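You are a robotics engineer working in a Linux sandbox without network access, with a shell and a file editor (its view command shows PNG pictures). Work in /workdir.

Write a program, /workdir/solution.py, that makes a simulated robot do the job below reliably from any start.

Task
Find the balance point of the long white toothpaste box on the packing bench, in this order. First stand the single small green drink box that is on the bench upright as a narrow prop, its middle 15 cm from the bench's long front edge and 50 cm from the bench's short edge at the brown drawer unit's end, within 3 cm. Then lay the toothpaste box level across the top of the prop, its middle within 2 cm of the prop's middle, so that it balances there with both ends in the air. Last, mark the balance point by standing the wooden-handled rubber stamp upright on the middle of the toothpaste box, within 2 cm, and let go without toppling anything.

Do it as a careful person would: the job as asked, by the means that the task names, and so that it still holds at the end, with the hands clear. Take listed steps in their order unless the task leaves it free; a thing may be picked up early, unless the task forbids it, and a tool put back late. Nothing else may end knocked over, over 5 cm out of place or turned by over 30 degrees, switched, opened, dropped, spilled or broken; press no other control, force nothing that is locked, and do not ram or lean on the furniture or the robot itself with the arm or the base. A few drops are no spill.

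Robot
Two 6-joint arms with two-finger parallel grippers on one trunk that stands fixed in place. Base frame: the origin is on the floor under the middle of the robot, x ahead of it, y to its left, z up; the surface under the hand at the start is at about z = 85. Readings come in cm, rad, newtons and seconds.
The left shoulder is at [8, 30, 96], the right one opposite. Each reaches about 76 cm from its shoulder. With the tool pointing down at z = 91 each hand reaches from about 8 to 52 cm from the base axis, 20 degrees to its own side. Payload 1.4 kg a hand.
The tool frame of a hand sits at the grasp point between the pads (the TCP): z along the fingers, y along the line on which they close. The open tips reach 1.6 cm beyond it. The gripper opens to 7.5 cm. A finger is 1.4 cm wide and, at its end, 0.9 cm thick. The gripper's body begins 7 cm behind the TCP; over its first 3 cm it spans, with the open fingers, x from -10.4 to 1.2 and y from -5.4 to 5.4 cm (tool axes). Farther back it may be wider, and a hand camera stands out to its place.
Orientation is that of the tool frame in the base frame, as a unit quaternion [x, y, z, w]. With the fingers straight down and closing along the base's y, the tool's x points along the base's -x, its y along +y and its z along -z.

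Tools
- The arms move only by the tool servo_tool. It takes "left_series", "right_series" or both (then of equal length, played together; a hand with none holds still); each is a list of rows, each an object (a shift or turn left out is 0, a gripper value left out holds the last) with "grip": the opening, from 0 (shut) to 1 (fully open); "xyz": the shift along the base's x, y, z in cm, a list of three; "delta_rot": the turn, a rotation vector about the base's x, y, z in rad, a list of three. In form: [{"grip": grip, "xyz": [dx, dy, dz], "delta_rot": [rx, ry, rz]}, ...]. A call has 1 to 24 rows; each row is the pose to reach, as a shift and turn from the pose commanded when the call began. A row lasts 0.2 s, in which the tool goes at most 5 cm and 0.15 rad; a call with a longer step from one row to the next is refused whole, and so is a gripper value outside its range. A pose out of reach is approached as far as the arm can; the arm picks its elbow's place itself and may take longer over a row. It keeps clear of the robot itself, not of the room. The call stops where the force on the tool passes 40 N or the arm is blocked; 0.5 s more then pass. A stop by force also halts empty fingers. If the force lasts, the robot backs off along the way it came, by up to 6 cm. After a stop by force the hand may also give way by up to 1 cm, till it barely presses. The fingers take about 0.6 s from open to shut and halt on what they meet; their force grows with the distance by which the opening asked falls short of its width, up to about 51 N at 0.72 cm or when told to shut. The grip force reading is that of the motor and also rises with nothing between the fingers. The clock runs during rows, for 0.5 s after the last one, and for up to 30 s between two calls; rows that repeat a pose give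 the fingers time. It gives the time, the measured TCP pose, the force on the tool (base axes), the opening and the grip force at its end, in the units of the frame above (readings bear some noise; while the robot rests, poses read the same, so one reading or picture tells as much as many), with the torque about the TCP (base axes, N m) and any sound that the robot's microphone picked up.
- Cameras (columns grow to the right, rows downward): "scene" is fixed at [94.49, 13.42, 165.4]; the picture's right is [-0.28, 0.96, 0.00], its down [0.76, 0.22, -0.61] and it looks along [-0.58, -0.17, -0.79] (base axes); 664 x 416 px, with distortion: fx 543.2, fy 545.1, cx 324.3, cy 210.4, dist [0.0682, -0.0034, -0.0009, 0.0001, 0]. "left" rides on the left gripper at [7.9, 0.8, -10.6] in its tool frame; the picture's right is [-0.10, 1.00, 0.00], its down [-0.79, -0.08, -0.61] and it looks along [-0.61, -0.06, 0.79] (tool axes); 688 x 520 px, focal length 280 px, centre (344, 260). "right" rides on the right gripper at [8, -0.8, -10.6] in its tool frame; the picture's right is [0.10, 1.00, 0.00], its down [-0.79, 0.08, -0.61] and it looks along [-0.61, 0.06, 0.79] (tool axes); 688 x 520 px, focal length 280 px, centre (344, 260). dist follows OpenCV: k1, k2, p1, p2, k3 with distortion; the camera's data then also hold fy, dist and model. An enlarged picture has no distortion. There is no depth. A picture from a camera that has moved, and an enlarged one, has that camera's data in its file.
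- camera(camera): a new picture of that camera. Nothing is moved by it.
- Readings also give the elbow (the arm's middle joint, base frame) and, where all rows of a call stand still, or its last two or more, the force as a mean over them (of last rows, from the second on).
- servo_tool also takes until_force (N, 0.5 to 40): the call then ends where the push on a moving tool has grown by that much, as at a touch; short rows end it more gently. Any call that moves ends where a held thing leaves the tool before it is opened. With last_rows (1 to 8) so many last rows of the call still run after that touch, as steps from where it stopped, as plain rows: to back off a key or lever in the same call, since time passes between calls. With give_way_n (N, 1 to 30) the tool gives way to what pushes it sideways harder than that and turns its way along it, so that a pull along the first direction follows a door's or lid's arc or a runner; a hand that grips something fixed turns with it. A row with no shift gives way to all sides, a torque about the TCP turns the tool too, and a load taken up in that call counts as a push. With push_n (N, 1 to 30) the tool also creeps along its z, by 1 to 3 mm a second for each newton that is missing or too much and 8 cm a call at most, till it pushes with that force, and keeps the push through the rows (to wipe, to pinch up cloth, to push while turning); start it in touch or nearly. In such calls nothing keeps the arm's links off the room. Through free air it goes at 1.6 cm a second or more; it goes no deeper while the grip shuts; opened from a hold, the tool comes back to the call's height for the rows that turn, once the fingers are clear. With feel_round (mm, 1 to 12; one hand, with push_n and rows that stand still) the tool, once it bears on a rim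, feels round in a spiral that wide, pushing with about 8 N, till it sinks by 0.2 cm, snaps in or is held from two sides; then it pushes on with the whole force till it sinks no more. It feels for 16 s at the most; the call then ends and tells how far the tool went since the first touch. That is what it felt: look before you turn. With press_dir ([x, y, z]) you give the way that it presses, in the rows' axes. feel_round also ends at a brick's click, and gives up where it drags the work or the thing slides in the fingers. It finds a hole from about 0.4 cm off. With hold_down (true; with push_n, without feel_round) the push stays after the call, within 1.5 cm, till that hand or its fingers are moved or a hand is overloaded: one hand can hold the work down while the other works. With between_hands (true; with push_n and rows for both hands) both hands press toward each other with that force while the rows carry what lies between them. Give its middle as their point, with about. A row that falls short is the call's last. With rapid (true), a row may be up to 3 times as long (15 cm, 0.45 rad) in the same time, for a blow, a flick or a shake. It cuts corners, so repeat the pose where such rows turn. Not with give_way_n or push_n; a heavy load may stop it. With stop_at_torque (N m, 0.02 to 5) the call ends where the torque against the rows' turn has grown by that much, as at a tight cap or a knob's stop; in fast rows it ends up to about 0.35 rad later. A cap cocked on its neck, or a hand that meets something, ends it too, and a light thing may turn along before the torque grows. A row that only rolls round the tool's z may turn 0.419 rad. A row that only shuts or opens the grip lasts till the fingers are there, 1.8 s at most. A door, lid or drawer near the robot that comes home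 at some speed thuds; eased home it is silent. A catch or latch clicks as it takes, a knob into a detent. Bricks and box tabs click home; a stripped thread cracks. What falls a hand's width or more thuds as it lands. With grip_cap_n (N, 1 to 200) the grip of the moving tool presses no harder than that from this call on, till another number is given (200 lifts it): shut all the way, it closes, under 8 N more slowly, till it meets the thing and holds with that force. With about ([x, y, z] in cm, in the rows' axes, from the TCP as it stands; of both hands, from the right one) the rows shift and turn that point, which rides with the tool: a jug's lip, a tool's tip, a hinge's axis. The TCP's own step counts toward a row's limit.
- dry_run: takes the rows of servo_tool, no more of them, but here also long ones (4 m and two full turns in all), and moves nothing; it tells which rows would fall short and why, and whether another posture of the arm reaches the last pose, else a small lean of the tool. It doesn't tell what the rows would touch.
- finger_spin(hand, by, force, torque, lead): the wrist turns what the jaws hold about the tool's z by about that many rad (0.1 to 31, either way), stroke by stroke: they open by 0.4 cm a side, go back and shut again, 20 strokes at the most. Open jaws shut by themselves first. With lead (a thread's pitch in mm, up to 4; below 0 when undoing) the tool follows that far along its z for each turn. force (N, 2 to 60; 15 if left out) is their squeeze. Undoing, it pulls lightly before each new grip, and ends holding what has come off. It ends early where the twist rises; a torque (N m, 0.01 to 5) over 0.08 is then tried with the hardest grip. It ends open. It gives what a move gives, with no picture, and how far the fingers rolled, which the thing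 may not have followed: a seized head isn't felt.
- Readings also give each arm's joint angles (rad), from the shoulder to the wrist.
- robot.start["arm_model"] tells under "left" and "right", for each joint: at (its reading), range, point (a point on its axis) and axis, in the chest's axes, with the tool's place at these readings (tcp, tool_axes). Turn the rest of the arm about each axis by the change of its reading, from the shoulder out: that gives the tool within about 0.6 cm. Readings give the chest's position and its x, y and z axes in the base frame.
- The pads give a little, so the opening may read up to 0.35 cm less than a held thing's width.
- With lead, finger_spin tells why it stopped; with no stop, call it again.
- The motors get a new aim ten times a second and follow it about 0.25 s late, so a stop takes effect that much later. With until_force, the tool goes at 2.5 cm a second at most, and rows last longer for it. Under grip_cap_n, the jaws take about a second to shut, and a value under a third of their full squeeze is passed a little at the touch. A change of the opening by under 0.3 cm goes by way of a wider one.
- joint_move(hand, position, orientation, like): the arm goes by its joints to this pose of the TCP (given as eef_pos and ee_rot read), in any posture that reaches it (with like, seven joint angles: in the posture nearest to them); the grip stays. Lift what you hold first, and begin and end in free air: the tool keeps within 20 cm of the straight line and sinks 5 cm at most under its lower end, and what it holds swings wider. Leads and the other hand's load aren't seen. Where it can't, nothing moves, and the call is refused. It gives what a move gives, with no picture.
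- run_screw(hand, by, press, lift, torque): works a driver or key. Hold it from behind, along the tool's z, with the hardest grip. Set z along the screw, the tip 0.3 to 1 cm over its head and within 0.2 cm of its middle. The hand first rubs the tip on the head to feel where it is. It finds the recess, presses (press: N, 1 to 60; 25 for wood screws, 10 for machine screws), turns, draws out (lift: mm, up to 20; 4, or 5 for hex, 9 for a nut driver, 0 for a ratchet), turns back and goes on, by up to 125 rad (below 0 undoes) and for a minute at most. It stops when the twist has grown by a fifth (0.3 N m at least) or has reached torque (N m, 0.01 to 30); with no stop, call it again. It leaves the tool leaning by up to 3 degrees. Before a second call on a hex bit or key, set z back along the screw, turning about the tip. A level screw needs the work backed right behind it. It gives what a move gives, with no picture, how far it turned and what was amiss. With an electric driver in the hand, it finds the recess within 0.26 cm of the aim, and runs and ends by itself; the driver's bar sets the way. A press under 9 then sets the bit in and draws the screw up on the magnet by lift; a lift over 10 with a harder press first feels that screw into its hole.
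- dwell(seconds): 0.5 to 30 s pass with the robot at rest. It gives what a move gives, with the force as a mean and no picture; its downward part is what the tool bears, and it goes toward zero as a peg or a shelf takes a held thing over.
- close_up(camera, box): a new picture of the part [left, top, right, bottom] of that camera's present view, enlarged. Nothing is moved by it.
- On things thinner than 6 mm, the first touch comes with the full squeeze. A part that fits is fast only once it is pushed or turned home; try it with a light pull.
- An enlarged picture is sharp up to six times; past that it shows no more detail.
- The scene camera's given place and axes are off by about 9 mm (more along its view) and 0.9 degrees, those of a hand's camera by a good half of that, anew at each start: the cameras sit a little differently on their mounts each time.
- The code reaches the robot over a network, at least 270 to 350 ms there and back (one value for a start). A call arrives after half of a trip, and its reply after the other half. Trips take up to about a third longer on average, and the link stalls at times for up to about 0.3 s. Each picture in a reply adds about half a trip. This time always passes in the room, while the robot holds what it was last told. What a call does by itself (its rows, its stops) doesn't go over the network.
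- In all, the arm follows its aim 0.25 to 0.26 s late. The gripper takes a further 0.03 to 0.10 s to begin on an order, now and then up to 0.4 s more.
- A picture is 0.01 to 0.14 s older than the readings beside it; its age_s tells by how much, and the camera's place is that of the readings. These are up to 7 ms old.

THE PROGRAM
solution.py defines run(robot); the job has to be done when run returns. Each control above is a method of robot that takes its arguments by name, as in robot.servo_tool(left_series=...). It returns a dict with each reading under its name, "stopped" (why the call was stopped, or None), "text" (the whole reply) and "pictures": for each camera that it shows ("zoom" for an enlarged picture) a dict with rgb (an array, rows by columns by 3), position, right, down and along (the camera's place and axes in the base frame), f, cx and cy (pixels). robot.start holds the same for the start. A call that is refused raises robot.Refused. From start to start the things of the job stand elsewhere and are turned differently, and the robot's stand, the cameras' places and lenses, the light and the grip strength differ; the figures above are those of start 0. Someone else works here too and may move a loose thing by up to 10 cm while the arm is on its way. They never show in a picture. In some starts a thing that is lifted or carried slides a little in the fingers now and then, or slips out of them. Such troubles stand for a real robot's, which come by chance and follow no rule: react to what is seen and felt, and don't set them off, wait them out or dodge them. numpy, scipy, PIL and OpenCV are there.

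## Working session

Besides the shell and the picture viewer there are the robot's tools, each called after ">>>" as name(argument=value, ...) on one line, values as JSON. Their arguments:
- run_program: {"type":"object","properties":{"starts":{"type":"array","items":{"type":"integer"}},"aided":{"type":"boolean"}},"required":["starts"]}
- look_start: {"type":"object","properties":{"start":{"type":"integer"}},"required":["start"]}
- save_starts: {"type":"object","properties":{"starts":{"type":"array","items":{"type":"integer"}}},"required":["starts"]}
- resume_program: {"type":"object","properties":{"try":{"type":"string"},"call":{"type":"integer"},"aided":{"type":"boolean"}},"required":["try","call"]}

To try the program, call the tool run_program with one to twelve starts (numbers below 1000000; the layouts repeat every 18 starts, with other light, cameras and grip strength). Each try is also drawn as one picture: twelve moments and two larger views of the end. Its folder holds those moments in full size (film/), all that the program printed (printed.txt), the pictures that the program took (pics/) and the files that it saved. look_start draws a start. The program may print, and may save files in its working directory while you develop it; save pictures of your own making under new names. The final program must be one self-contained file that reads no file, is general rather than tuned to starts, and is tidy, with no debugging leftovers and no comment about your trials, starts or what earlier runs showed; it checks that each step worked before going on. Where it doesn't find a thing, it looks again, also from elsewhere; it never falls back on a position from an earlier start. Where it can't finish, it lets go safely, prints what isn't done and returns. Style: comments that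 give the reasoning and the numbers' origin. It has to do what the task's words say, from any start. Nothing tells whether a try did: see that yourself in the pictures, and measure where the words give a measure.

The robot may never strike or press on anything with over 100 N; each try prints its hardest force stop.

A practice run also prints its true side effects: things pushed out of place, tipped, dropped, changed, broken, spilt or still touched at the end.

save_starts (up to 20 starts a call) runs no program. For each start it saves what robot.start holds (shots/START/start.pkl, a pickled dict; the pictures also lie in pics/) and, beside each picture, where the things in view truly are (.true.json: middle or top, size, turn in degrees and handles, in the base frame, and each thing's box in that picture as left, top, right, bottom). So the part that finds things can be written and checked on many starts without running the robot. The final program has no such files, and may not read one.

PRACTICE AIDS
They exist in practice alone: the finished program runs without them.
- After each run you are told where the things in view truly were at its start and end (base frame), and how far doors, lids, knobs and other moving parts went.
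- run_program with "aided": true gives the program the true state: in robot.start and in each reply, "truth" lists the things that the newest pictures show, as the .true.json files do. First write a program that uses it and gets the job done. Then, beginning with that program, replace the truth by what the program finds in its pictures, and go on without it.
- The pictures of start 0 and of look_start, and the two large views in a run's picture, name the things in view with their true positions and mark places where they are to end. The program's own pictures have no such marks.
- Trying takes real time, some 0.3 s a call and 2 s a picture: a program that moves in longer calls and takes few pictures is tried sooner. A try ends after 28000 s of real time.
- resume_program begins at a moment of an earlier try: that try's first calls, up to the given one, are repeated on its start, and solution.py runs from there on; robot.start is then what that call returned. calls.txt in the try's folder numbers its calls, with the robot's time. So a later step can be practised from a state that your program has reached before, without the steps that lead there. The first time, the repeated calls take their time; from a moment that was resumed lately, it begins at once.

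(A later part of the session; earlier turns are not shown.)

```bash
    def pose(self):
        return self.node.pose()

    def solids(self):
        return [solid.at(self.pose()) for solid in self.kind.solids]

    def top(self):
        return self.pose()[2, 3] + self.kind.drop(-self.pose())


def settled(kind, T, floor):
    """The pose nearest to T in which the kind rests on a level surface at height `floor`."""
    ups = [sign * turn[2] for turn in kind.rests() for sign in ([1, 1, 1], [-1, -1, 1])]
    up = T[:3, :3] @ max(ups, key=lambda up: up @ T[2, :3])
    level = nudge(T, turn=unit(np.cross(up, Z)) * np.arccos(min(1, up[2])))
    level[2, 3] = floor + kind.drop(level)
    return level


class World:
    """Takes the pictures and keeps the estimate of the bench, the things, the scene camera and the arms."""
    # How far one view's fit may leave the pose tried: enough for the camera's remaining error.
    SLACK = spread(1.5, 0.4, 1.5, 15)

    def __init__(self, robot):
        self.robot, start = robot, robot.start
        self.arms = {hand: Arm(start, hand) for hand in HANDS}
        # The scene camera is stated to be off by about 9 mm and 0.9 degrees.
        self.scene = Node(given_pose(start["pictures"]["scene"]), spread(0.8, 0.8, 0.7, 0.7))
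        self.lenses = start["pictures"]
        self.drink, self.paste, self.stamp = Thing(DRINK), Thing(PASTE), Thing(STAMP)
        self.things = [self.drink, self.paste, self.stamp]
        self.corner, self.edges = None, []      # the bench's corner, and those of its edges that have been found
        self.sightings, self.greys = [], {}

    # ---- pictures

    def resting(self):
        held = [arm.held for arm in self.arms.values()]
        return [thing for thing in self.things if thing.node and thing not in held]

    def solids(self, but=()):
        """The resting and held things."""
        solids = [solid for thing in self.resting() if thing not in but for solid in thing.solids()]
        return solids + [solid.at(arm.pose() @ arm.grasp) for arm in self.arms.values()
                         if arm.held and arm.held not in but for solid in arm.held.kind.solids]

    def camera(self, name):
        if name == "scene":
            return self.scene
        arm = self.arms[name]
        if arm.shot is None or abs(arm.shot.joints - arm.joints).max() > 0.003:
            arm.shot = Shot(arm)
        return arm.shot

    def view_of(self, name, picture):
        view = View(picture, self.camera(name), [s for a in self.arms.values() for s in a.solids(a.hand == name)])
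        # Grey is the bench's median colour; where little of the bench shows, that camera's last grey is kept.
        bench = apply(inverse(view.camera.pose()), grid(np.arange(38, 60), np.arange(-35, 42), [BENCH_Z]))
        bench = bench[view.sees(bench, view.cover(self.solids()))]
        if len(bench) > 60:
            self.greys[name] = np.median(read(view.colour, view.pixels(bench)), 0)
        view.grey = self.greys.get(name, np.median(view.colour, (0, 1)))
        return view

    def look(self, name, points=None):
        """A new picture, enlarged round the points if they are small in it."""
        lens = self.lenses[name]
        size = np.array(lens["rgb"].shape[1::-1])
        if points is not None:
            points = apply(inverse(self.camera(name).pose()), points)
            pixels = lens["f"] * points[:, :2] / np.maximum(points[:, 2:], 1) + [lens["cx"], lens["cy"]]
            margin = 4 * lens["f"] / max(points[:, 2].mean(), 1)
            # Finer than 0.5 mm a pixel is of no use: the edges themselves are rounder than that.
            share = max(((np.ptp(pixels, axis=0) + 2 * margin) / size).max(), margin / 80)
            if share < 0.75:
                low = np.clip((pixels.min(0) + pixels.max(0) - share * size) / 2, 0, (1 - share) * size)
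                box = [int(v) for v in (*low, *(low + share * size))]
                return self.view_of(name, self.robot.close_up(camera=name, box=box)["pictures"]["zoom"])
        return self.view_of(name, self.robot.camera(camera=name)["pictures"][name])

    def add(self, sightings):
        """Take sightings, given with the nodes they belong to, into the estimate."""
        for sighting, node in sightings:
            sighting.node = node
            self.sightings.append(sighting)
        if sightings:
            solve(self.sightings, (100, 20, 6, 3, 2))

    # ---- the cameras

    def fit_mount(self, arm, picture):
        """Find how the camera sits on the hand from where it sees its own open fingers."""
        view = View(picture, Node(arm.given_mount, np.ones(6)), [])
        view.grey = np.percentile(view.colour[:view.size[1] * 2 // 3], 60, axis=(0, 1))
        # The mount is stated to be off by about 5 mm and 0.5 degrees.
        sighting = search(view, FINGERS, [pose()], grid(*[span(1.6, 0.2)] * 3), spread(0.5, 0.5, 0.4, 0.4), view.cover([]))
        if sighting.good:
            arm.mount, arm.shot = inverse(sighting.node.pose()) @ arm.given_mount, None
        return sighting.good

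    def calibrate(self, view):
        """Match a hand's view to the known things though its camera may be turned by up to 9 degrees."""
        turns = grid(span(9, 0.75), span(9, 0.75), span(8, 2)) * DEG
        turns = np.array([rotation(turn) for turn in turns])
        covers = {thing: view.cover(self.solids(but=[thing])) for thing in self.resting()}
        scores = sum(rate(view, thing.kind, marks_in(view, thing.kind, thing.pose())[0], view.cover([]),
                          lambda points: points @ turns, 3.0) for thing in covers)
        camera = view.camera.pose()
        seeming = camera @ pose(turns[np.argmax(scores)].T) @ inverse(camera)
        shifts = grid(span(1.5, 0.5), span(1.5, 0.5), span(2, 2)) @ camera[:3, :3].T
        found = []
        for thing in covers:
            cover = view.cover([solid.at(seeming) for solid in self.solids(but=[thing])])
            sighting = search(view, thing.kind, [seeming @ thing.pose()], shifts, spread(1.5, 1.5, 2, 2), cover)
            if sighting.good:
                found.append((sighting, thing.node))
        if len(found) >= 2:     # one thing alone may be a false match, and fixes the camera poorly
            self.add(found)
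            self.sightings = [s for s in self.sightings if s.view is not view]
            self.landmarks([view])
        return len(found) >= 2

    def landmarks(self, views, but=()):
        """Add sightings of whatever shows where it is expected; they pin down the cameras."""
        found = []
        for view in views:
            for thing in self.resting():
                if thing not in but:
                    cover = view.cover(self.solids(but=[thing]))
                    sighting = refine(view, thing.kind, thing.pose(), spread(0.6, 0.6, 1, 1), cover)
                    if sighting.good and sighting.share > 0.5 and np.linalg.norm(sighting.node.x[:3]) < 1:
                        found.append((sighting, thing.node))
        self.add(found)

    # ---- the bench

    def find_edge(self, view, edge):
        """Sweep a line outward over the bench's plane and stop at the first long, straight step in colour."""
        if edge is FRONT_EDGE:      # the robot stands within reach of it, and nearly square to it
            lines = [[pose(rotation(yaw * Z), (x, 0, BENCH_Z)) @ pose(place=45 * Y) for yaw in span(6, 0.75) * DEG]
                     for x in np.arange(46, 20, -0.25)]
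        else:
            lines = [[self.corner.pose() @ pose(place=(y - self.corner.pose()[1, 3]) * Y)] for y in np.arange(35, 80, 0.2)]
        relative = inverse(view.camera.pose()) @ np.array(lines)
        points = np.einsum("abij,nj->abni", relative[..., :3, :3], edge.marks(None).points) + relative[..., None, :3, 3]
        flat, along = points.reshape(-1, *points.shape[2:]), (relative[..., :3, :3] @ edge.along).reshape(-1, 1, 3)
        cover, pixels, normals = view.cover(self.solids()), view.pixels(flat), view.normals(flat, along)
        # A step shows both near the line and farther from it; a joint between floor tiles or a soft shadow does not.
        near, far = [np.linalg.norm(read(view.contrast, pixels + k * normals) - read(view.contrast, pixels - k * normals),
                                    axis=-1) for k in (1.5, 5)]
        step, seen = np.clip(2 * near - 0.5 * far, 0, far), view.sees(flat, cover)
        scores = ((seen * step / (step + 0.07)).sum(1) / (seen.sum(1) + 8)).reshape(points.shape[:2])
        best = scores.max(1)
        if best.max() < 0.3:
            return False
        first = np.argmax(best > max(0.3, 0.7 * best.max()))
        first += best[first:first + 6].argmax()
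        line = lines[first][scores[first].argmax()]
        sighting = refine(view, edge, line, spread(1, 0.01, 0.01, 1), cover)
        if not sighting.usable:
            return False
        if edge is FRONT_EDGE:
            self.corner = Node(line, spread(50, 0.02, 0.02, 10))
        else:
            self.corner.x[:2] += line[:2, 3] - self.corner.pose()[:2, 3]
            for other in self.sightings:    # the front edge's points stay where they were seen
                if other.kind is FRONT_EDGE:
                    other.points = other.points - (line[1, 3] - self.corner.guess[1, 3]) * Y * (edge not in self.edges)
        self.edges.append(edge)
        self.add([(sighting, self.corner)])
        return True

    def prop_place(self):
        return self.corner.pose() @ pose(place=(FROM_FRONT, -FROM_END, 0))

    # ---- the things

    def candidates(self, view, thing):
        """Sightings of a thing anywhere on the bench, best first: each patch of its colour is tried in each way of resting."""
        kind, camera = thing.kind, view.camera.pose()
        cover = view.cover(self.solids(but=[thing]))
        per_cm = view.f / np.linalg.norm(camera[:3, 3] - [50, 0, BENCH_Z])
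        patches = cv2.morphologyEx((view.likeness(kind) > 0.5).astype(np.uint8), cv2.MORPH_CLOSE,
                                   np.ones((int((0.3 + 8 * kind.colour_reach) * per_cm) + 1,) * 2))
        _, _, stats, middles = cv2.connectedComponentsWithStats(patches)
        found = []
        for area, middle in sorted(zip(stats[1:, 4], middles[1:]), key=lambda pair: -pair[0]):
            ray = camera[:3, :3] @ view.rays(middle)
            for turn in kind.rests()[:1 if kind is PINK else None]:
                depth = (BENCH_Z + kind.drop(turn) - camera[2, 3]) / ray[2]
                place = camera[:3, 3] + depth * ray
                # Within the arms' reach, and at least 3 square cm of colour.
                if depth > 0 and 25 < place[0] < 78 and abs(place[1]) < 55 and area * (depth / view.f) ** 2 > 3:
                    period = kind.period if turn[2, 2] > 0.9 or kind is not STAMP else 2 * np.pi
                    poses = [pose(rotation(yaw * Z) @ turn, place) for yaw in np.arange(0, period, kind.yaw_step)]
                    found.append(search(view, kind, poses, grid(span(3.5, 0.5), span(3.5, 0.5), [0]), self.SLACK, cover))
        return sorted(found, key=lambda s: -s.score * s.share ** 0.25)

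    def find(self, thing, view, name):
        """Search a whole view for a thing, and make sure of it in an enlarged one."""
        thing.node = None
        for rough in self.candidates(view, thing)[:3]:
            T = settled(thing.kind, rough.node.pose(), BENCH_Z)
            if rough.score > 0.3 and distance(T[None, :3, 3], self.solids())[0] > 0:
                close = view if thing.kind is PINK else self.look(name, apply(T, thing.kind.skin))
                if self.relocate(thing, [close], T, BENCH_Z):
                    return True
        return False

    def find_goods(self, view, name):
        """The pink boxes stand next to the things of the job: they are to be kept clear of, and are good landmarks."""
        while self.find(thing := Thing(PINK), view, name):
            self.things.append(thing)

    def relocate(self, thing, views, T, floor, reach=1.5):
        """Measure a resting thing anew within `reach` of pose T. Tells whether it is there."""
        poses = [nudge(T, turn=k * thing.kind.yaw_step * Z) for k in span(2 * reach, 1)]
        shifts = grid(span(reach, 0.4), span(reach, 0.4), [0])
        found = [search(view, thing.kind, poses, shifts, self.SLACK, view.cover(self.solids(but=[thing])), 2)
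                 for view in views]
        found = sorted((s for s in found if s.good), key=lambda s: -s.score * s.share)
        if found:
            best = found[0].node.pose()
            firm = floor == BENCH_Z     # what lies on another thing shares that thing's errors
            thing.node = Node(settled(thing.kind, best, floor), spread(3, 0.04, 0.3, 20) if firm else spread(3, 0.15, 1.5, 20))
            self.add([(s, thing.node) for s in found if aside(s.node.pose(), best) < 1.2])
        return bool(found)

    def relocate_held(self, arm, own, others):
        """Measure how the held thing sits in the fingers: it may have slid between the pads or turned about them."""
        thing, tool = arm.held, arm.pose()
        cover = own.cover(self.solids(but=[thing]))
        poses = [tool @ pose(rotation(angle * Y)) @ arm.grasp for angle in span(28, 4) * DEG]
        shifts = grid(span(2.4, 0.4), [0], span(2.4, 0.4)) @ tool[:3, :3].T
        found = [search(own, thing.kind, poses, shifts, spread(0.6, 0.6, 4, 6), cover),
                 refine(own, thing.kind, tool @ arm.grasp, spread(0.6, 0.6, 4, 6), cover)]
        found = [max(found, key=lambda s: s.score)]
        T = found[0].node.pose() if found[0].good else tool @ arm.grasp
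        for view in others:
            cover = view.cover(self.solids(but=[thing]))
            found.append(search(view, thing.kind, [T], grid(*[span(0.8, 0.4)] * 3), spread(0.6, 0.6, 3, 5), cover))
        found = [s for s in found if s.good]
        if found:
            thing.node = Node(T, spread(1, 1, 5, 8))
            self.add([(s, thing.node) for s in found])
            arm.grasp = inverse(arm.pose()) @ thing.pose()
        return bool(found)

E
cat > dev/build.sh <<'E'
#!/bin/bash
# build.sh clean | dev [tailfile]
cd /workdir
cat src/[a-z]_*.py > dev/main.py
if [ "$1" = clean ]; then cp dev/main.py solution.py; elif [ "$1" = dev ]; then cat dev/main.py ${2:-dev/tail.py} > solution.py; fi
E
chmod +x dev/build.sh; dev/build.sh
cat > dev/util.py <<'E'
import sys,pickle,json,time,glob
sys.path.insert(0,'/workdir/dev')
import main as M
from main import *
np.set_printoptions(precision=2,suppress=True,linewidth=220)
def tpose(t): return pose(rotation(t['yaw']*DEG*Z),t['centre'])
KEY={'drink box':'barley','toothpaste box':'tooth','stamp':'rubber','pink box':'pink'}
def truth_of(truth,kind,near=None):
    c=[t for t in truth if t['name'].startswith(KEY[kind.name]) and 'centre' in t]
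    if not c: return None
    return min(c,key=lambda t:np.linalg.norm(np.array(t['centre'])-near)) if near is not None else c[0]
def err(T,t):
    e=T[:3,3]-t['centre']; y=(np.degrees(np.arctan2(T[1,0],T[0,0]))-t['yaw']+90)%180-90 if 'yaw' in t else np.nan
    return np.r_[e,y,lean(T)/DEG]
def overlay(view,sights,scale=1,label=''):
    im=cv2.resize(view.rgb,None,fx=scale,fy=scale).copy()
    for s in sights:
        if not s.usable: continue
        P=apply(inverse(view.camera.pose())@s.node.pose(),s.points); uv=view.pixels(P)
        for p in uv: cv2.circle(im,tuple(int(round((v+.5)*scale-.5)) for v in p),1,(0,255,255) if s.good else (255,0,0),-1)
        p=uv.min(0)*scale; cv2.putText(im,'%.2f e%.2f c%.2f s%.2f'%(s.score,s.edge,s.colour,s.share),(int(p[0]),max(24,int(p[1])-3)),0,.4,(255,255,0))
    cv2.putText(im,label,(3,12),0,.45,(255,255,255))
    return im
def sheet(ims,cols,out,sc=1):
    h=max(i.shape[0] for i in ims);w=max(i.shape[1] for i in ims); S=np.zeros((h*((len(ims)+cols-1)//cols),w*cols,3),np.uint8)
    for k,i in enumerate(ims): S[k//cols*h:k//cols*h+i.shape[0],k%cols*w:k%cols*w+i.shape[1]]=i
    cv2.imwrite(out,cv2.resize(S,None,fx=sc,fy=sc,interpolation=cv2.INTER_AREA)[...,::-1])
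class Fake:
    def __init__(s,start): s.start=start
E
cat > dev/t_scene.py <<'E'
from util import *
ims=[]
for s in [int(a) for a in sys.argv[1:]]:
    st=pickle.load(open(f'shots/{s}/start.pkl','rb')); th=json.load(open(f'shots/{s}/pics/000_scene.true.json'))['things']
    t0=time.time(); w=World(Fake(st)); out=f'{s:3d} '
    out+=' '.join('ok' if w.fit_mount(a,st['pictures'][h]) else 'MOUNT!' for h,a in w.arms.items())
    v=w.view_of('scene',st['pictures']['scene']); w.look=lambda *a: v
    ok=w.find_edge(v,FRONT_EDGE); out+=' front %.1f %.1f'%(w.corner.pose()[0,3],np.degrees(rotvec(w.corner.pose()[:3,:3])[2])) if ok else ' NOFRONT'
    for t in w.things[:3]:
        if w.find(t,v,'scene'):
            e=err(t.pose(),truth_of(th,t.kind)); sg=w.sightings[-1]; out+=' | %4.1f %4.1f y%3.0f t%2.0f s%.2f'%(e[0],e[1],e[3],e[4],sg.score)
        else: out+=' | MISS %s %s'%(t.kind.name,[round(float(c.score),2) for c in w.candidates(v,t)[:2]])
    w.find_goods(v,'scene')
    out+=' | pink '+' '.join('%.1f'%np.linalg.norm(err(t.pose(),truth_of(th,PINK,t.pose()[:3,3]))[:2]) for t in w.things[3:])
    if ok and w.find_edge(v,END_EDGE): out+=' end %.1f'%w.corner.pose()[1,3]
    print(out,'%.1fs'%(time.time()-t0),flush=True); ims.append(overlay(v,w.sightings,1,str(s)))
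sheet(ims[:9],3,f'view/s{sys.argv[1]}.png')
E
export OMP_NUM_THREADS=1 OPENBLAS_NUM_THREADS=1; python3 dev/t_scene.py $(seq 0 8) > /tmp/o1 2>&1 & python3 dev/t_scene.py $(seq 9 17) >/tmp/o2 2>&1; wait; cat /tmp/o1 /tmp/o2
```

```text
  0 ok ok front 32.5 1.3 | -0.7 -1.0 y  2 t 0 s0.56 | -0.6 -0.6 y  1 t 0 s0.62 | -0.3 -1.3 y -3 t 0 s0.87 | pink 0.6 0.8 end 47.7 11.3s
  1 ok ok front 29.4 0.4 | -0.7 -1.0 y  1 t 0 s0.70 | MISS toothpaste box [0.47, 0.47] | MISS stamp [0.92, 0.96] | pink 1.4 12.6s
  2 ok ok front 35.6 0.2 |  0.6 -0.5 y -1 t 0 s0.86 | MISS toothpaste box [0.41, 0.35] |  0.3 -0.7 y  9 t 0 s0.83 | pink 0.6 14.0s
  3 ok ok front 35.3 1.0 |  0.6  1.5 y -1 t 0 s0.88 |  0.0  1.4 y  0 t 0 s0.55 | -0.7  0.1 y  2 t90 s0.83 | pink 1.6 end 38.8 11.1s
  4 ok ok front 34.8 -0.1 | -0.1 -1.6 y -0 t 0 s0.83 |  0.1 -1.1 y  0 t90 s0.61 | -0.6 -2.2 y  5 t 0 s0.93 | pink 1.1 end 47.6 9.5s
  5 ok ok front 30.6 -0.6 | -0.0 -0.6 y  0 t 0 s0.85 | -0.2 -0.7 y  1 t90 s0.53 | -0.7 -0.4 y  3 t 0 s0.86 | pink 0.7 0.7 end 53.0 10.5s
  6 ok ok front 30.3 0.9 |  0.1  1.0 y  1 t 0 s0.83 | MISS toothpaste box [0.49, 0.47] | -0.4  1.3 y  1 t 0 s0.76 | pink 6.0 end 56.2 9.3s
  7 ok ok front 34.8 0.0 | -1.1 -2.2 y  1 t 0 s0.87 | -0.7 -1.9 y  0 t90 s0.67 | -1.3 -2.5 y -7 t 0 s0.82 | pink 2.3 2.2 end 46.4 12.8s
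  8 ok ok front 32.3 -0.5 |  1.7 -1.2 y -1 t 0 s0.84 |  2.4 -1.5 y -3 t90 s0.51 |  1.5 -0.9 y-14 t 0 s0.79 | pink 2.0 5.8 end 57.4 8.4s
  9 ok ok front 33.6 0.3 | -1.1  1.1 y  1 t 0 s0.79 | MISS toothpaste box [0.44, 0.44] | -1.3  1.2 y-10 t 0 s0.81 | pink 6.3 1.7 end 60.7 11.5s
 10 ok ok front 31.1 0.2 |  0.8  1.5 y  2 t 0 s0.82 |  1.0  1.6 y  1 t 0 s0.62 |  0.7  1.4 y -0 t 0 s0.94 | pink 1.4 2.3 end 60.9 7.6s
 11 ok ok front 30.2 0.4 | -0.9  0.1 y -2 t 0 s0.79 | -1.1  0.3 y -0 t90 s0.51 | -1.2  0.1 y 10 t 0 s0.81 | pink 1.4 1.4 end 53.6 14.7s
 12 ok ok front 35.4 -0.2 | -0.4  0.1 y  1 t 0 s0.76 | MISS toothpaste box [0.5, 0.49] | -0.7  0.3 y -9 t 0 s0.80 | pink  end 49.5 14.1s
 13 ok ok front 28.5 -0.3 | -1.1 -1.1 y  0 t 0 s0.72 | -0.8 -0.7 y -0 t90 s0.50 | -1.7 -1.4 y  0 t 0 s0.91 | pink 1.2 1.1 end 58.1 13.2s
 14 ok ok front 33.7 -0.2 |  1.4 -1.3 y  3 t 0 s0.79 | MISS toothpaste box [0.48, 0.44] |  1.2 -1.3 y -5 t 0 s0.85 | pink 1.6 end 57.6 12.4s
 15 ok ok front 26.7 -0.1 | -1.9 -1.8 y -0 t 0 s0.88 | MISS toothpaste box [0.49, 0.46] | -2.2 -1.9 y -1 t 0 s0.92 | pink 2.0 end 48.6 13.3s
 16 ok ok front 30.6 -0.2 |  0.1  0.8 y -1 t 0 s0.88 |  0.4  1.0 y -0 t 0 s0.64 | -0.1  1.1 y-12 t 0 s0.81 | pink 0.8 7.3 end 60.1 7.7s
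 17 ok ok front 36.0 -1.0 |  0.0  0.4 y -4 t 0 s0.82 | MISS toothpaste box [0.46, 0.45] | MISS stamp [0.0, 0.0] | pink 1.6 end 48.9 20.8s
```

```bash
cd /workdir && ls -la . src dev && cat src/a_base.py src/b_kinds.py
```

```text
.:
total 40
drwxr-xr-x  9 agent agent 4096 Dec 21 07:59 .
drwxr-xr-x 22 root  root  4096 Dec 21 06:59 ..
drwxr-xr-x  3 agent agent 4096 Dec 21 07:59 dev
drwxr-xr-x  2 agent agent 4096 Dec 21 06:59 pics
drwxr-xr-x 11 agent agent 4096 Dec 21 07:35 runs
drwxr-xr-x 38 agent agent 4096 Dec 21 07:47 shots
-rw-r--r--  1 agent agent 1600 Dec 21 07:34 solution.py
drwxr-xr-x  2 agent agent 4096 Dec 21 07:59 src
drwxr-xr-x  3 agent agent 4096 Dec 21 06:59 start0
drwxr-xr-x  2 agent agent 4096 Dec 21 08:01 view

dev:
total 128
drwxr-xr-x 3 agent agent  4096 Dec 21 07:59 .
drwxr-xr-x 9 agent agent  4096 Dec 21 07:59 ..
drwxr-xr-x 2 agent agent  4096 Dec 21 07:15 __pycache__
-rw-r--r-- 1 agent agent   780 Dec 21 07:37 ana1.py
-rw-r--r-- 1 agent agent  1259 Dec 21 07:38 ana2.py
-rwxr-xr-x 1 agent agent   223 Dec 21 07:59 build.sh
-rw-r--r-- 1 agent agent  1713 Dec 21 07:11 camerr.py
-rw-r--r-- 1 agent agent   616 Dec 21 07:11 camerr2.py
-rw-r--r-- 1 agent agent  3367 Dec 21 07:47 col.py
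-rw-r--r-- 1 agent agent   968 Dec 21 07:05 edge0.py
-rw-r--r-- 1 agent agent  3246 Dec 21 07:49 fing.py
-rw-r--r-- 1 agent agent  1586 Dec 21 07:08 kin.py
-rw-r--r-- 1 agent agent 49503 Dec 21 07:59 main.py
-rw-r--r-- 1 agent agent   443 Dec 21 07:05 mont.py
-rw-r--r-- 1 agent agent   564 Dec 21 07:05 summ.py
-rw-r--r-- 1 agent agent  1241 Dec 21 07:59 t_scene.py
-rw-r--r-- 1 agent agent   515 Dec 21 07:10 tile.py
-rw-r--r-- 1 agent agent  1708 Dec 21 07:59 util.py
-rw-r--r-- 1 agent agent  6430 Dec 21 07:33 vis0.py

src:
total 68
drwxr-xr-x 2 agent agent  4096 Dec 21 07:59 .
drwxr-xr-x 9 agent agent  4096 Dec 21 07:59 ..
-rw-r--r-- 1 agent agent  6127 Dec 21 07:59 a_base.py
-rw-r--r-- 1 agent agent 10047 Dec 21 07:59 b_kinds.py
-rw-r--r-- 1 agent agent 12631 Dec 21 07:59 c_vision.py
-rw-r--r-- 1 agent agent  6348 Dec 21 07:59 d_arm.py
-rw-r--r-- 1 agent agent 14350 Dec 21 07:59 e_world.py
"""Stand the drink box as a prop, balance the toothpaste box on it, stand the stamp on top.

Units are cm and rad; a pose is a 4 x 4 matrix in the base frame unless its name says otherwise.

The arms' readings and the cameras' given places are off by more than the job allows, so all that
is seen goes into one least-squares estimate (World): outlines of known size are fitted to the
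pictures, and the things' poses, the scene camera's error and the arms' joint offsets are solved
together. The job itself is a loop: look, take the first step that does not hold yet, plan it, do it.
"""
import itertools
from collections import namedtuple

import cv2
import numpy as np
from scipy.spatial import ConvexHull

BENCH_Z = 85.0                      # the surface under the hands, from the robot's description
FROM_FRONT, FROM_END = 15.0, 50.0   # the prop's place, from the task
OPEN = 7.5                          # the gripper's full opening
HANDS = ("left", "right")
X, Y, Z = np.eye(3)
DEG = np.pi / 180


# ---------------------------------------------------------------------------------- geometry

def rotation(vector):
    return cv2.Rodrigues(np.asarray(vector, float))[0]


def rotvec(matrix):
    return cv2.Rodrigues(np.ascontiguousarray(matrix))[0].ravel()


def unit(v):
    return v / (np.linalg.norm(v, axis=-1, keepdims=True) + 1e-12)


def wrap(angle):
    return (angle + np.pi) % (2 * np.pi) - np.pi


def ramp(value, low, high):
    return np.clip((value - low) / (high - low), 0, 1)


def grid(*axes):
    return np.array(list(itertools.product(*axes)), float)


def span(half, step):
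    """Evenly spaced values from -half to half, zero among them."""
    return step * np.arange(-int(half / step + 1e-6), int(half / step + 1e-6) + 1)


def pose(turn=np.eye(3), place=(0, 0, 0)):
    T = np.eye(4)
    T[:3, :3], T[:3, 3] = turn, place
    return T


def inverse(T):
    return pose(T[:3, :3].T, -T[:3, :3].T @ T[:3, 3])


def apply(T, points):
    return np.asarray(points) @ T[:3, :3].T + T[:3, 3]


def nudge(T, shift=(0, 0, 0), turn=(0, 0, 0)):
    """T shifted, and turned about its own origin; both in base axes."""
    return pose(rotation(turn) @ T[:3, :3], T[:3, 3] + shift)


def twists_about(point):
    """Maps a small (shift, turn about point) to the same motion as (shift, turn about the origin)."""
    M = np.eye(6)
    M[:3, 3:] = np.cross(point, np.eye(3)).T
    return M


def lean(T):
    """Angle of a pose's z axis from the vertical."""
    return np.arccos(np.clip(T[2, 2], -1, 1))


def aside(a, b):
    """Horizontal distance between two poses."""
    return np.linalg.norm(a[:2, 3] - b[:2, 3])


def tool_pose(point, heading, tilt):
    """The fingers close along a level line and point `tilt` from straight down toward `heading`."""
    return pose(rotation(heading * Z) @ rotation(-tilt * Y) @ np.diag([-1.0, 1.0, -1.0]), point)


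class Solid:
    """A convex body: its corners, and planes [n, d] with n . p + d <= 0 inside."""

    def __init__(self, corners, planes=None):
        self.corners = np.asarray(corners, float)
        self.planes = np.unique(ConvexHull(corners).equations.round(6), axis=0) if planes is None else planes

    @staticmethod
    def box(size, middle=(0, 0, 0)):
        half, normals = np.divide(size, 2), np.vstack([np.eye(3), -np.eye(3)])
        corners = grid(*[(-h, h) for h in half]) + middle
        return Solid(corners, np.c_[normals, -np.tile(half, 2) - normals @ np.asarray(middle, float)])

    @staticmethod
    def bar(a, b, width):
        along = unit(b - a)
        across = unit(np.cross(along, Z + 0.01 * X))
        frame = pose(np.c_[along, across, np.cross(along, across)], (a + b) / 2)
        return Solid.box((np.linalg.norm(b - a) + width, width, width)).at(frame)

    def at(self, T):
        return Solid(apply(T, self.corners), self.planes @ inverse(T))

    def skin(self, step=1.5):
        """Points about `step` apart all over the surface."""
        points = []
        for triangle in self.corners[ConvexHull(self.corners).simplices]:
            n = int(np.linalg.norm(triangle - np.roll(triangle, 1, 0), axis=1).max() / step * 2) + 1
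            points += [np.array([i, j, n - i - j]) @ triangle / n for i in range(n + 1) for j in range(n + 1 - i)]
        points = np.vstack([self.corners, points])
        return np.vstack([self.corners, points[np.unique((points / step).round(), axis=0, return_index=True)[1]]])

    def entry(self, eye, rays):
        """How many ray lengths from the eye each ray enters the solid; infinite where it misses."""
        slope = rays @ self.planes[:, :3].T
        crossing = -(self.planes[:, :3] @ eye + self.planes[:, 3]) / np.where(abs(slope) < 1e-9, 1e-9, slope)
        enter = np.where(slope <= -1e-9, crossing, -np.inf).max(-1)
        leave = np.where(slope > -1e-9, crossing, np.inf).min(-1)
        return np.where((enter < leave) & (leave > 0), enter, np.inf)


def distance(points, solids):
    """A lower bound of each point's distance to the nearest solid; below zero inside one."""
    if not solids:
        return np.full(len(points), np.inf)
    planes = np.vstack([solid.planes for solid in solids])
    firsts = np.cumsum([0] + [len(solid.planes) for solid in solids[:-1]])
    return np.maximum.reduceat(planes[:, :3] @ points.T + planes[:, 3:], firsts).min(0)


class Unknown:
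    """Numbers to be estimated, expected near zero with the spread `sigma`."""

    def __init__(self, sigma):
        self.sigma = np.array(sigma, float)
        self.x = np.zeros(len(self.sigma))


class Node(Unknown):
    """An estimated pose: a first guess, and an unknown shift and turn from it."""

    def __init__(self, guess, sigma):
        super().__init__(sigma)
        self.guess = guess

    def pose(self):
        return nudge(self.guess, self.x[:3], self.x[3:])

    def motions(self):
        """Each unknown that the pose hangs on, with the motion that it gives to the pose."""
        return [(self, twists_about(self.guess[:3, 3] + self.x[:3]))]


def spread(sideways, up, tilt, yaw):
    return [sideways, sideways, up, tilt * DEG, tilt * DEG, yaw * DEG]


# ------------------------------------------------------------------------ what things look like

# What an eye should see of a thing, in the thing's frame: points on its edges with the edges' directions;
# the outward direction where the thing's own colour ends at that edge (else zero); and points that
# should (inside) and should not (outside) have that colour.
Marks = namedtuple("Marks", "points along outward inside outside")


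def box_marks(size, eye, step, middle=np.zeros(3)):
    """Edge points of a box with their directions and, on its silhouette, outward directions."""
    half, eye = np.divide(size, 2), eye - middle
    rows = []
    for a, signs in itertools.product(range(3), itertools.product((-1, 1), repeat=2)):
        others = [k for k in range(3) if k != a]
        faces_seen = np.sum(signs * eye[others] > half[others])
        if faces_seen:
            # The edges are rounded by 1 to 2 mm, so they show slightly inside the box, and not at its corners.
            points = np.zeros((max(3, int(size[a] / step)), 3))
            points[:, a] = np.linspace(-1, 1, len(points)) * (half[a] - 0.35)
            points[:, others] = signs * (half[others] - 0.05)
            along = np.tile(np.eye(3)[a], (len(points), 1))
            outward = unit(np.cross(along, points - eye))
            outward *= np.sign(outward[:, others] @ signs)[:, None] * (faces_seen == 1)
            rows.append(np.hstack([points + middle, along, outward]))
    return np.hsplit(np.vstack(rows), 3) if rows else [np.zeros((0, 3))] * 3


def face_points(size, eye, shares, middle=np.zeros(3), axes=range(3)):
    """Points on the faces that the eye sees; `shares` gives their places along each axis, from -1 to 1."""
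    half, eye = np.divide(size, 2), eye - middle
    faces = [grid(*[[np.sign(eye[a])] if k == a else shares[k] for k in range(3)]) * half + middle
             for a in axes if abs(eye[a]) - half[a] > 0.12 * np.linalg.norm(eye)]
    return np.vstack(faces) if faces else np.zeros((0, 3))


class Carton:
    """A box of one colour, standing on its x-y face.

    Colours are given as hue (direction, degrees) and chroma (length) of (log R/G, log B/G) relative to the
    bench's grey, which cancels each camera's brightness and colour cast. `hue` is (middle, half width) and
    `chroma` the range over which the colour goes from doubtful to certain, both read off the cameras' pictures.
    """
    period, yaw_step = np.pi, 9 * DEG   # it looks alike after half a turn; steps move a corner by about 0.5 cm
    colour_reach = 0.0                  # how far from an inside point its colour may lie

    def __init__(self, name, size, hue, chroma):
        self.name, self.size, self.hue, self.chroma = name, np.array(size), hue, chroma
        self.solids = self.body()
        self.skin = np.vstack([solid.skin() for solid in self.solids])

    def body(self):
        return [Solid.box(self.size)]

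    def rests(self):
        """The turns, apart from yaw, in which it can rest on a level surface; the proper one first."""
        return [np.eye(3), rotation(np.pi / 2 * Y), rotation(np.pi / 2 * Y) @ rotation(np.pi / 2 * Z)]

    def drop(self, turn):
        """How far the lowest point lies below the middle."""
        return -(self.skin @ turn[2, :3]).min()

    def likeness(self, colour):
        a, b = colour[..., 1], colour[..., 2]
        off_hue = abs(wrap(np.arctan2(b, a) - self.hue[0] * DEG)) / DEG
        return ramp(np.hypot(a, b), *self.chroma) * ramp(-off_hue, -1.5 * self.hue[1], -self.hue[1])

    def marks(self, eye):
        points, along, outward = box_marks(self.size, eye, 0.5)
        inside = face_points(self.size, eye, [(-0.7, 0, 0.7), (-0.7, 0, 0.7), np.linspace(-0.88, 0.88, 6)])
        return Marks(points, along, outward, inside, (points + 0.7 * outward)[outward.any(1)][::2])


class StripedCarton(Carton):
    """A long white box, told from the pale bench by the blue stripes along its four long edges."""
    yaw_step, colour_reach = 3 * DEG, 0.3

    def rests(self):
        return [np.eye(3), rotation(np.pi / 2 * X)]

    def marks(self, eye):
        points, along, outward = box_marks(self.size, eye, 0.6)
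        ends = box_marks(self.size, eye, 0.3)
        long, short = along[:, 0] > 0, ends[1][:, 0] == 0
        rim = long & outward.any(1)     # between two faces that are both seen the stripes hide the edge
        beyond = np.vstack([np.c_[np.full(long.sum(), x), points[long, 1:]][::8] for x in (-10.2, 10.2)])
        white = face_points(self.size, eye, [(-0.9, -0.7, 0.7, 0.9), (0,), (0,)], axes=(1, 2))
        return Marks(np.vstack([points[rim], ends[0][short]]), np.vstack([along[rim], ends[1][short]]),
                     np.vstack([outward[rim], 0 * ends[2][short]]), points[long],
                     np.vstack([(points + 0.9 * outward)[rim][::3], beyond, white, white]))


class Stamp(Carton):
    """A wooden block on a rubber plate, with a turned handle; measured on enlarged side views."""
    yaw_step = 12 * DEG
    BLOCK, BLOCK_MIDDLE = np.array([6.1, 3.1, 1.7]), np.array([0, 0, -2.7])
    HANDLE = np.array([(0.86, -1.85), (0.72, -0.7), (0.69, -0.1), (0.86, 0.5), (1.26, 1.3), (1.49, 2.0), (1.5, 2.5),
                       (1.3, 3.1), (0.8, 3.58), (0.05, 3.88)])     # (radius, height above the stamp's middle)
    KNOB = np.array([0, 0, 2.25])

    def body(self):
        ring = np.array([(np.cos(a), np.sin(a)) for a in np.arange(8) * np.pi / 4])
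        neck, knob = [Solid(np.vstack([np.c_[r * ring, np.full(8, z)] for r, z in self.HANDLE[rows]]))
                      for rows in ([0, 2], [2, 5, 7, 9])]
        return [Solid.box((6.2, 3.2, 2.05), (0, 0, -2.875)), neck, knob]

    def rests(self):
        # Upright; on the block's long side, the handle level; on the block's end, tipped till the knob touches.
        return [np.eye(3), rotation(np.pi / 2 * Y) @ rotation(np.pi / 2 * Z), rotation(111 * DEG * Y)]

    def marks(self, eye):
        block = box_marks(self.BLOCK, eye, 0.35, self.BLOCK_MIDDLE)
        rim = block[2].any(1)
        # The handle's silhouette: on each circle of its profile, where the surface normal is square to the view.
        shares = np.linspace(0, 1, 3, endpoint=False)[:, None, None] + 1 / 6
        r, z = (self.HANDLE[:-1] + shares * np.diff(self.HANDLE, axis=0)).reshape(-1, 2).T
        dr, dz = np.tile(np.diff(self.HANDLE, axis=0), (3, 1)).T
        cosine = (r - dr / dz * (z - eye[2])) / (np.hypot(*eye[:2]) + 1e-6)
        r, z, dr, dz, cosine = [np.tile(v[abs(cosine) < 1], 2) for v in (r, z, dr, dz, cosine)]
        angle = np.arctan2(eye[1], eye[0]) + np.repeat([1, -1], len(r) // 2) * np.arccos(cosine)
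        radial = np.c_[np.cos(angle), np.sin(angle), 0 * angle]
        handle, normal = r[:, None] * radial + z[:, None] * Z, unit(dz[:, None] * radial - dr[:, None] * Z)
        points = np.vstack([block[0][rim], handle])
        along = np.vstack([block[1][rim], unit(np.cross(normal, handle - eye))])
        outward = np.vstack([block[2][rim], normal])
        # Wood in front of wood shows no edge: keep the points just beside which the view passes the stamp by.
        free = np.all([np.isinf(s.entry(eye, points + 0.3 * outward - eye)) for s in self.solids[1:]], axis=0)
        free[rim.sum():] &= np.isinf(self.solids[0].entry(eye, (handle + 0.2 * normal - eye)))
        points, along, outward = points[free], along[free], outward[free]
        knob = self.KNOB + 1.4 * unit(eye - self.KNOB) + grid(*[(-0.6, 0.6)] * 3)
        inside = np.vstack([knob, knob, np.outer([-1.2, -0.4, 0.4, 1.1], Z) + 0.7 * unit(eye * [1, 1, 0]),
                            face_points(self.BLOCK, eye, [(-0.8, -0.4, 0.4, 0.8), (-0.6, 0.6), (0.4,)], self.BLOCK_MIDDLE)])
        return Marks(points, along, outward, inside, (points + 0.6 * outward)[::2])


class OpenFingers:
    """The two open fingers as their own hand's camera sees them, in the tool frame."""
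    colour_reach = 0.0
    # One finger's silhouette, traced in hand-camera pictures: back edge, tip, outer edge; y from the pad's face.
    TRACE = np.array([(-3.77, 0, -3.1), (-0.99, -0.02, 0.92), (0.32, -0.02, 1.6), (0.66, 0.22, 1.58),
                      (0.88, 0.6, -1.54), (0.94, 1.4, -3.58), (1.0, 2.03, -5.28)])

    def likeness(self, colour):
        return ramp(-colour[..., 0], 0.3, 0.6)      # the fingers are less than half as bright as the bench

    def marks(self, eye):
        rows = []
        for side, (a, b, n) in itertools.product((-1, 1), zip(self.TRACE, self.TRACE[1:], (12, 6, 3, 8, 6, 4))):
            points = (a + np.outer((np.arange(n) + 0.5) / n, b - a) + OPEN / 2 * Y) * [1, side, 1]
            along = np.tile(unit((b - a) * [1, side, 1]), (n, 1))
            rows.append(np.hstack([points, along, side * unit(np.cross(along, points - eye))]))
        points, along, outward = np.hsplit(np.vstack(rows), 3)
        return Marks(points, along, outward, points - 0.15 * outward, points + 0.25 * outward)


class BenchEdge:
    """One edge of the bench's top, in a frame at the corner where the front edge meets the short edge."""
    colour_reach = 0.0

    def __init__(self, along, length):
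        self.along, self.length = along, length

    def likeness(self, colour):
        return np.zeros(colour.shape[:-1], np.float32)

    def marks(self, eye):
        points = np.outer(np.arange(2, self.length, 0.7), self.along)
        return Marks(points, np.tile(self.along, (len(points), 1)), 0 * points, points[:0], points[:0])


DRINK = Carton("drink box", (5.3, 4.0, 12.5), hue=(-121, 24), chroma=(0.04, 0.09))
PASTE = StripedCarton("toothpaste box", (18.5, 4.2, 3.8), hue=(128, 24), chroma=(0.05, 0.14))
STAMP = Stamp("stamp", (6.2, 3.2, 7.8), hue=(-48, 12), chroma=(0.14, 0.26))
PINK = Carton("pink box", (8.5, 5.8, 10.0), hue=(18, 24), chroma=(0.05, 0.10))  # the nearest of the other goods
FINGERS = OpenFingers()
# The robot faces the bench's front edge; seen from there, the brown drawer unit stands off the left end.
FRONT_EDGE, END_EDGE = BenchEdge(-Y, 95), BenchEdge(X, 36)
```

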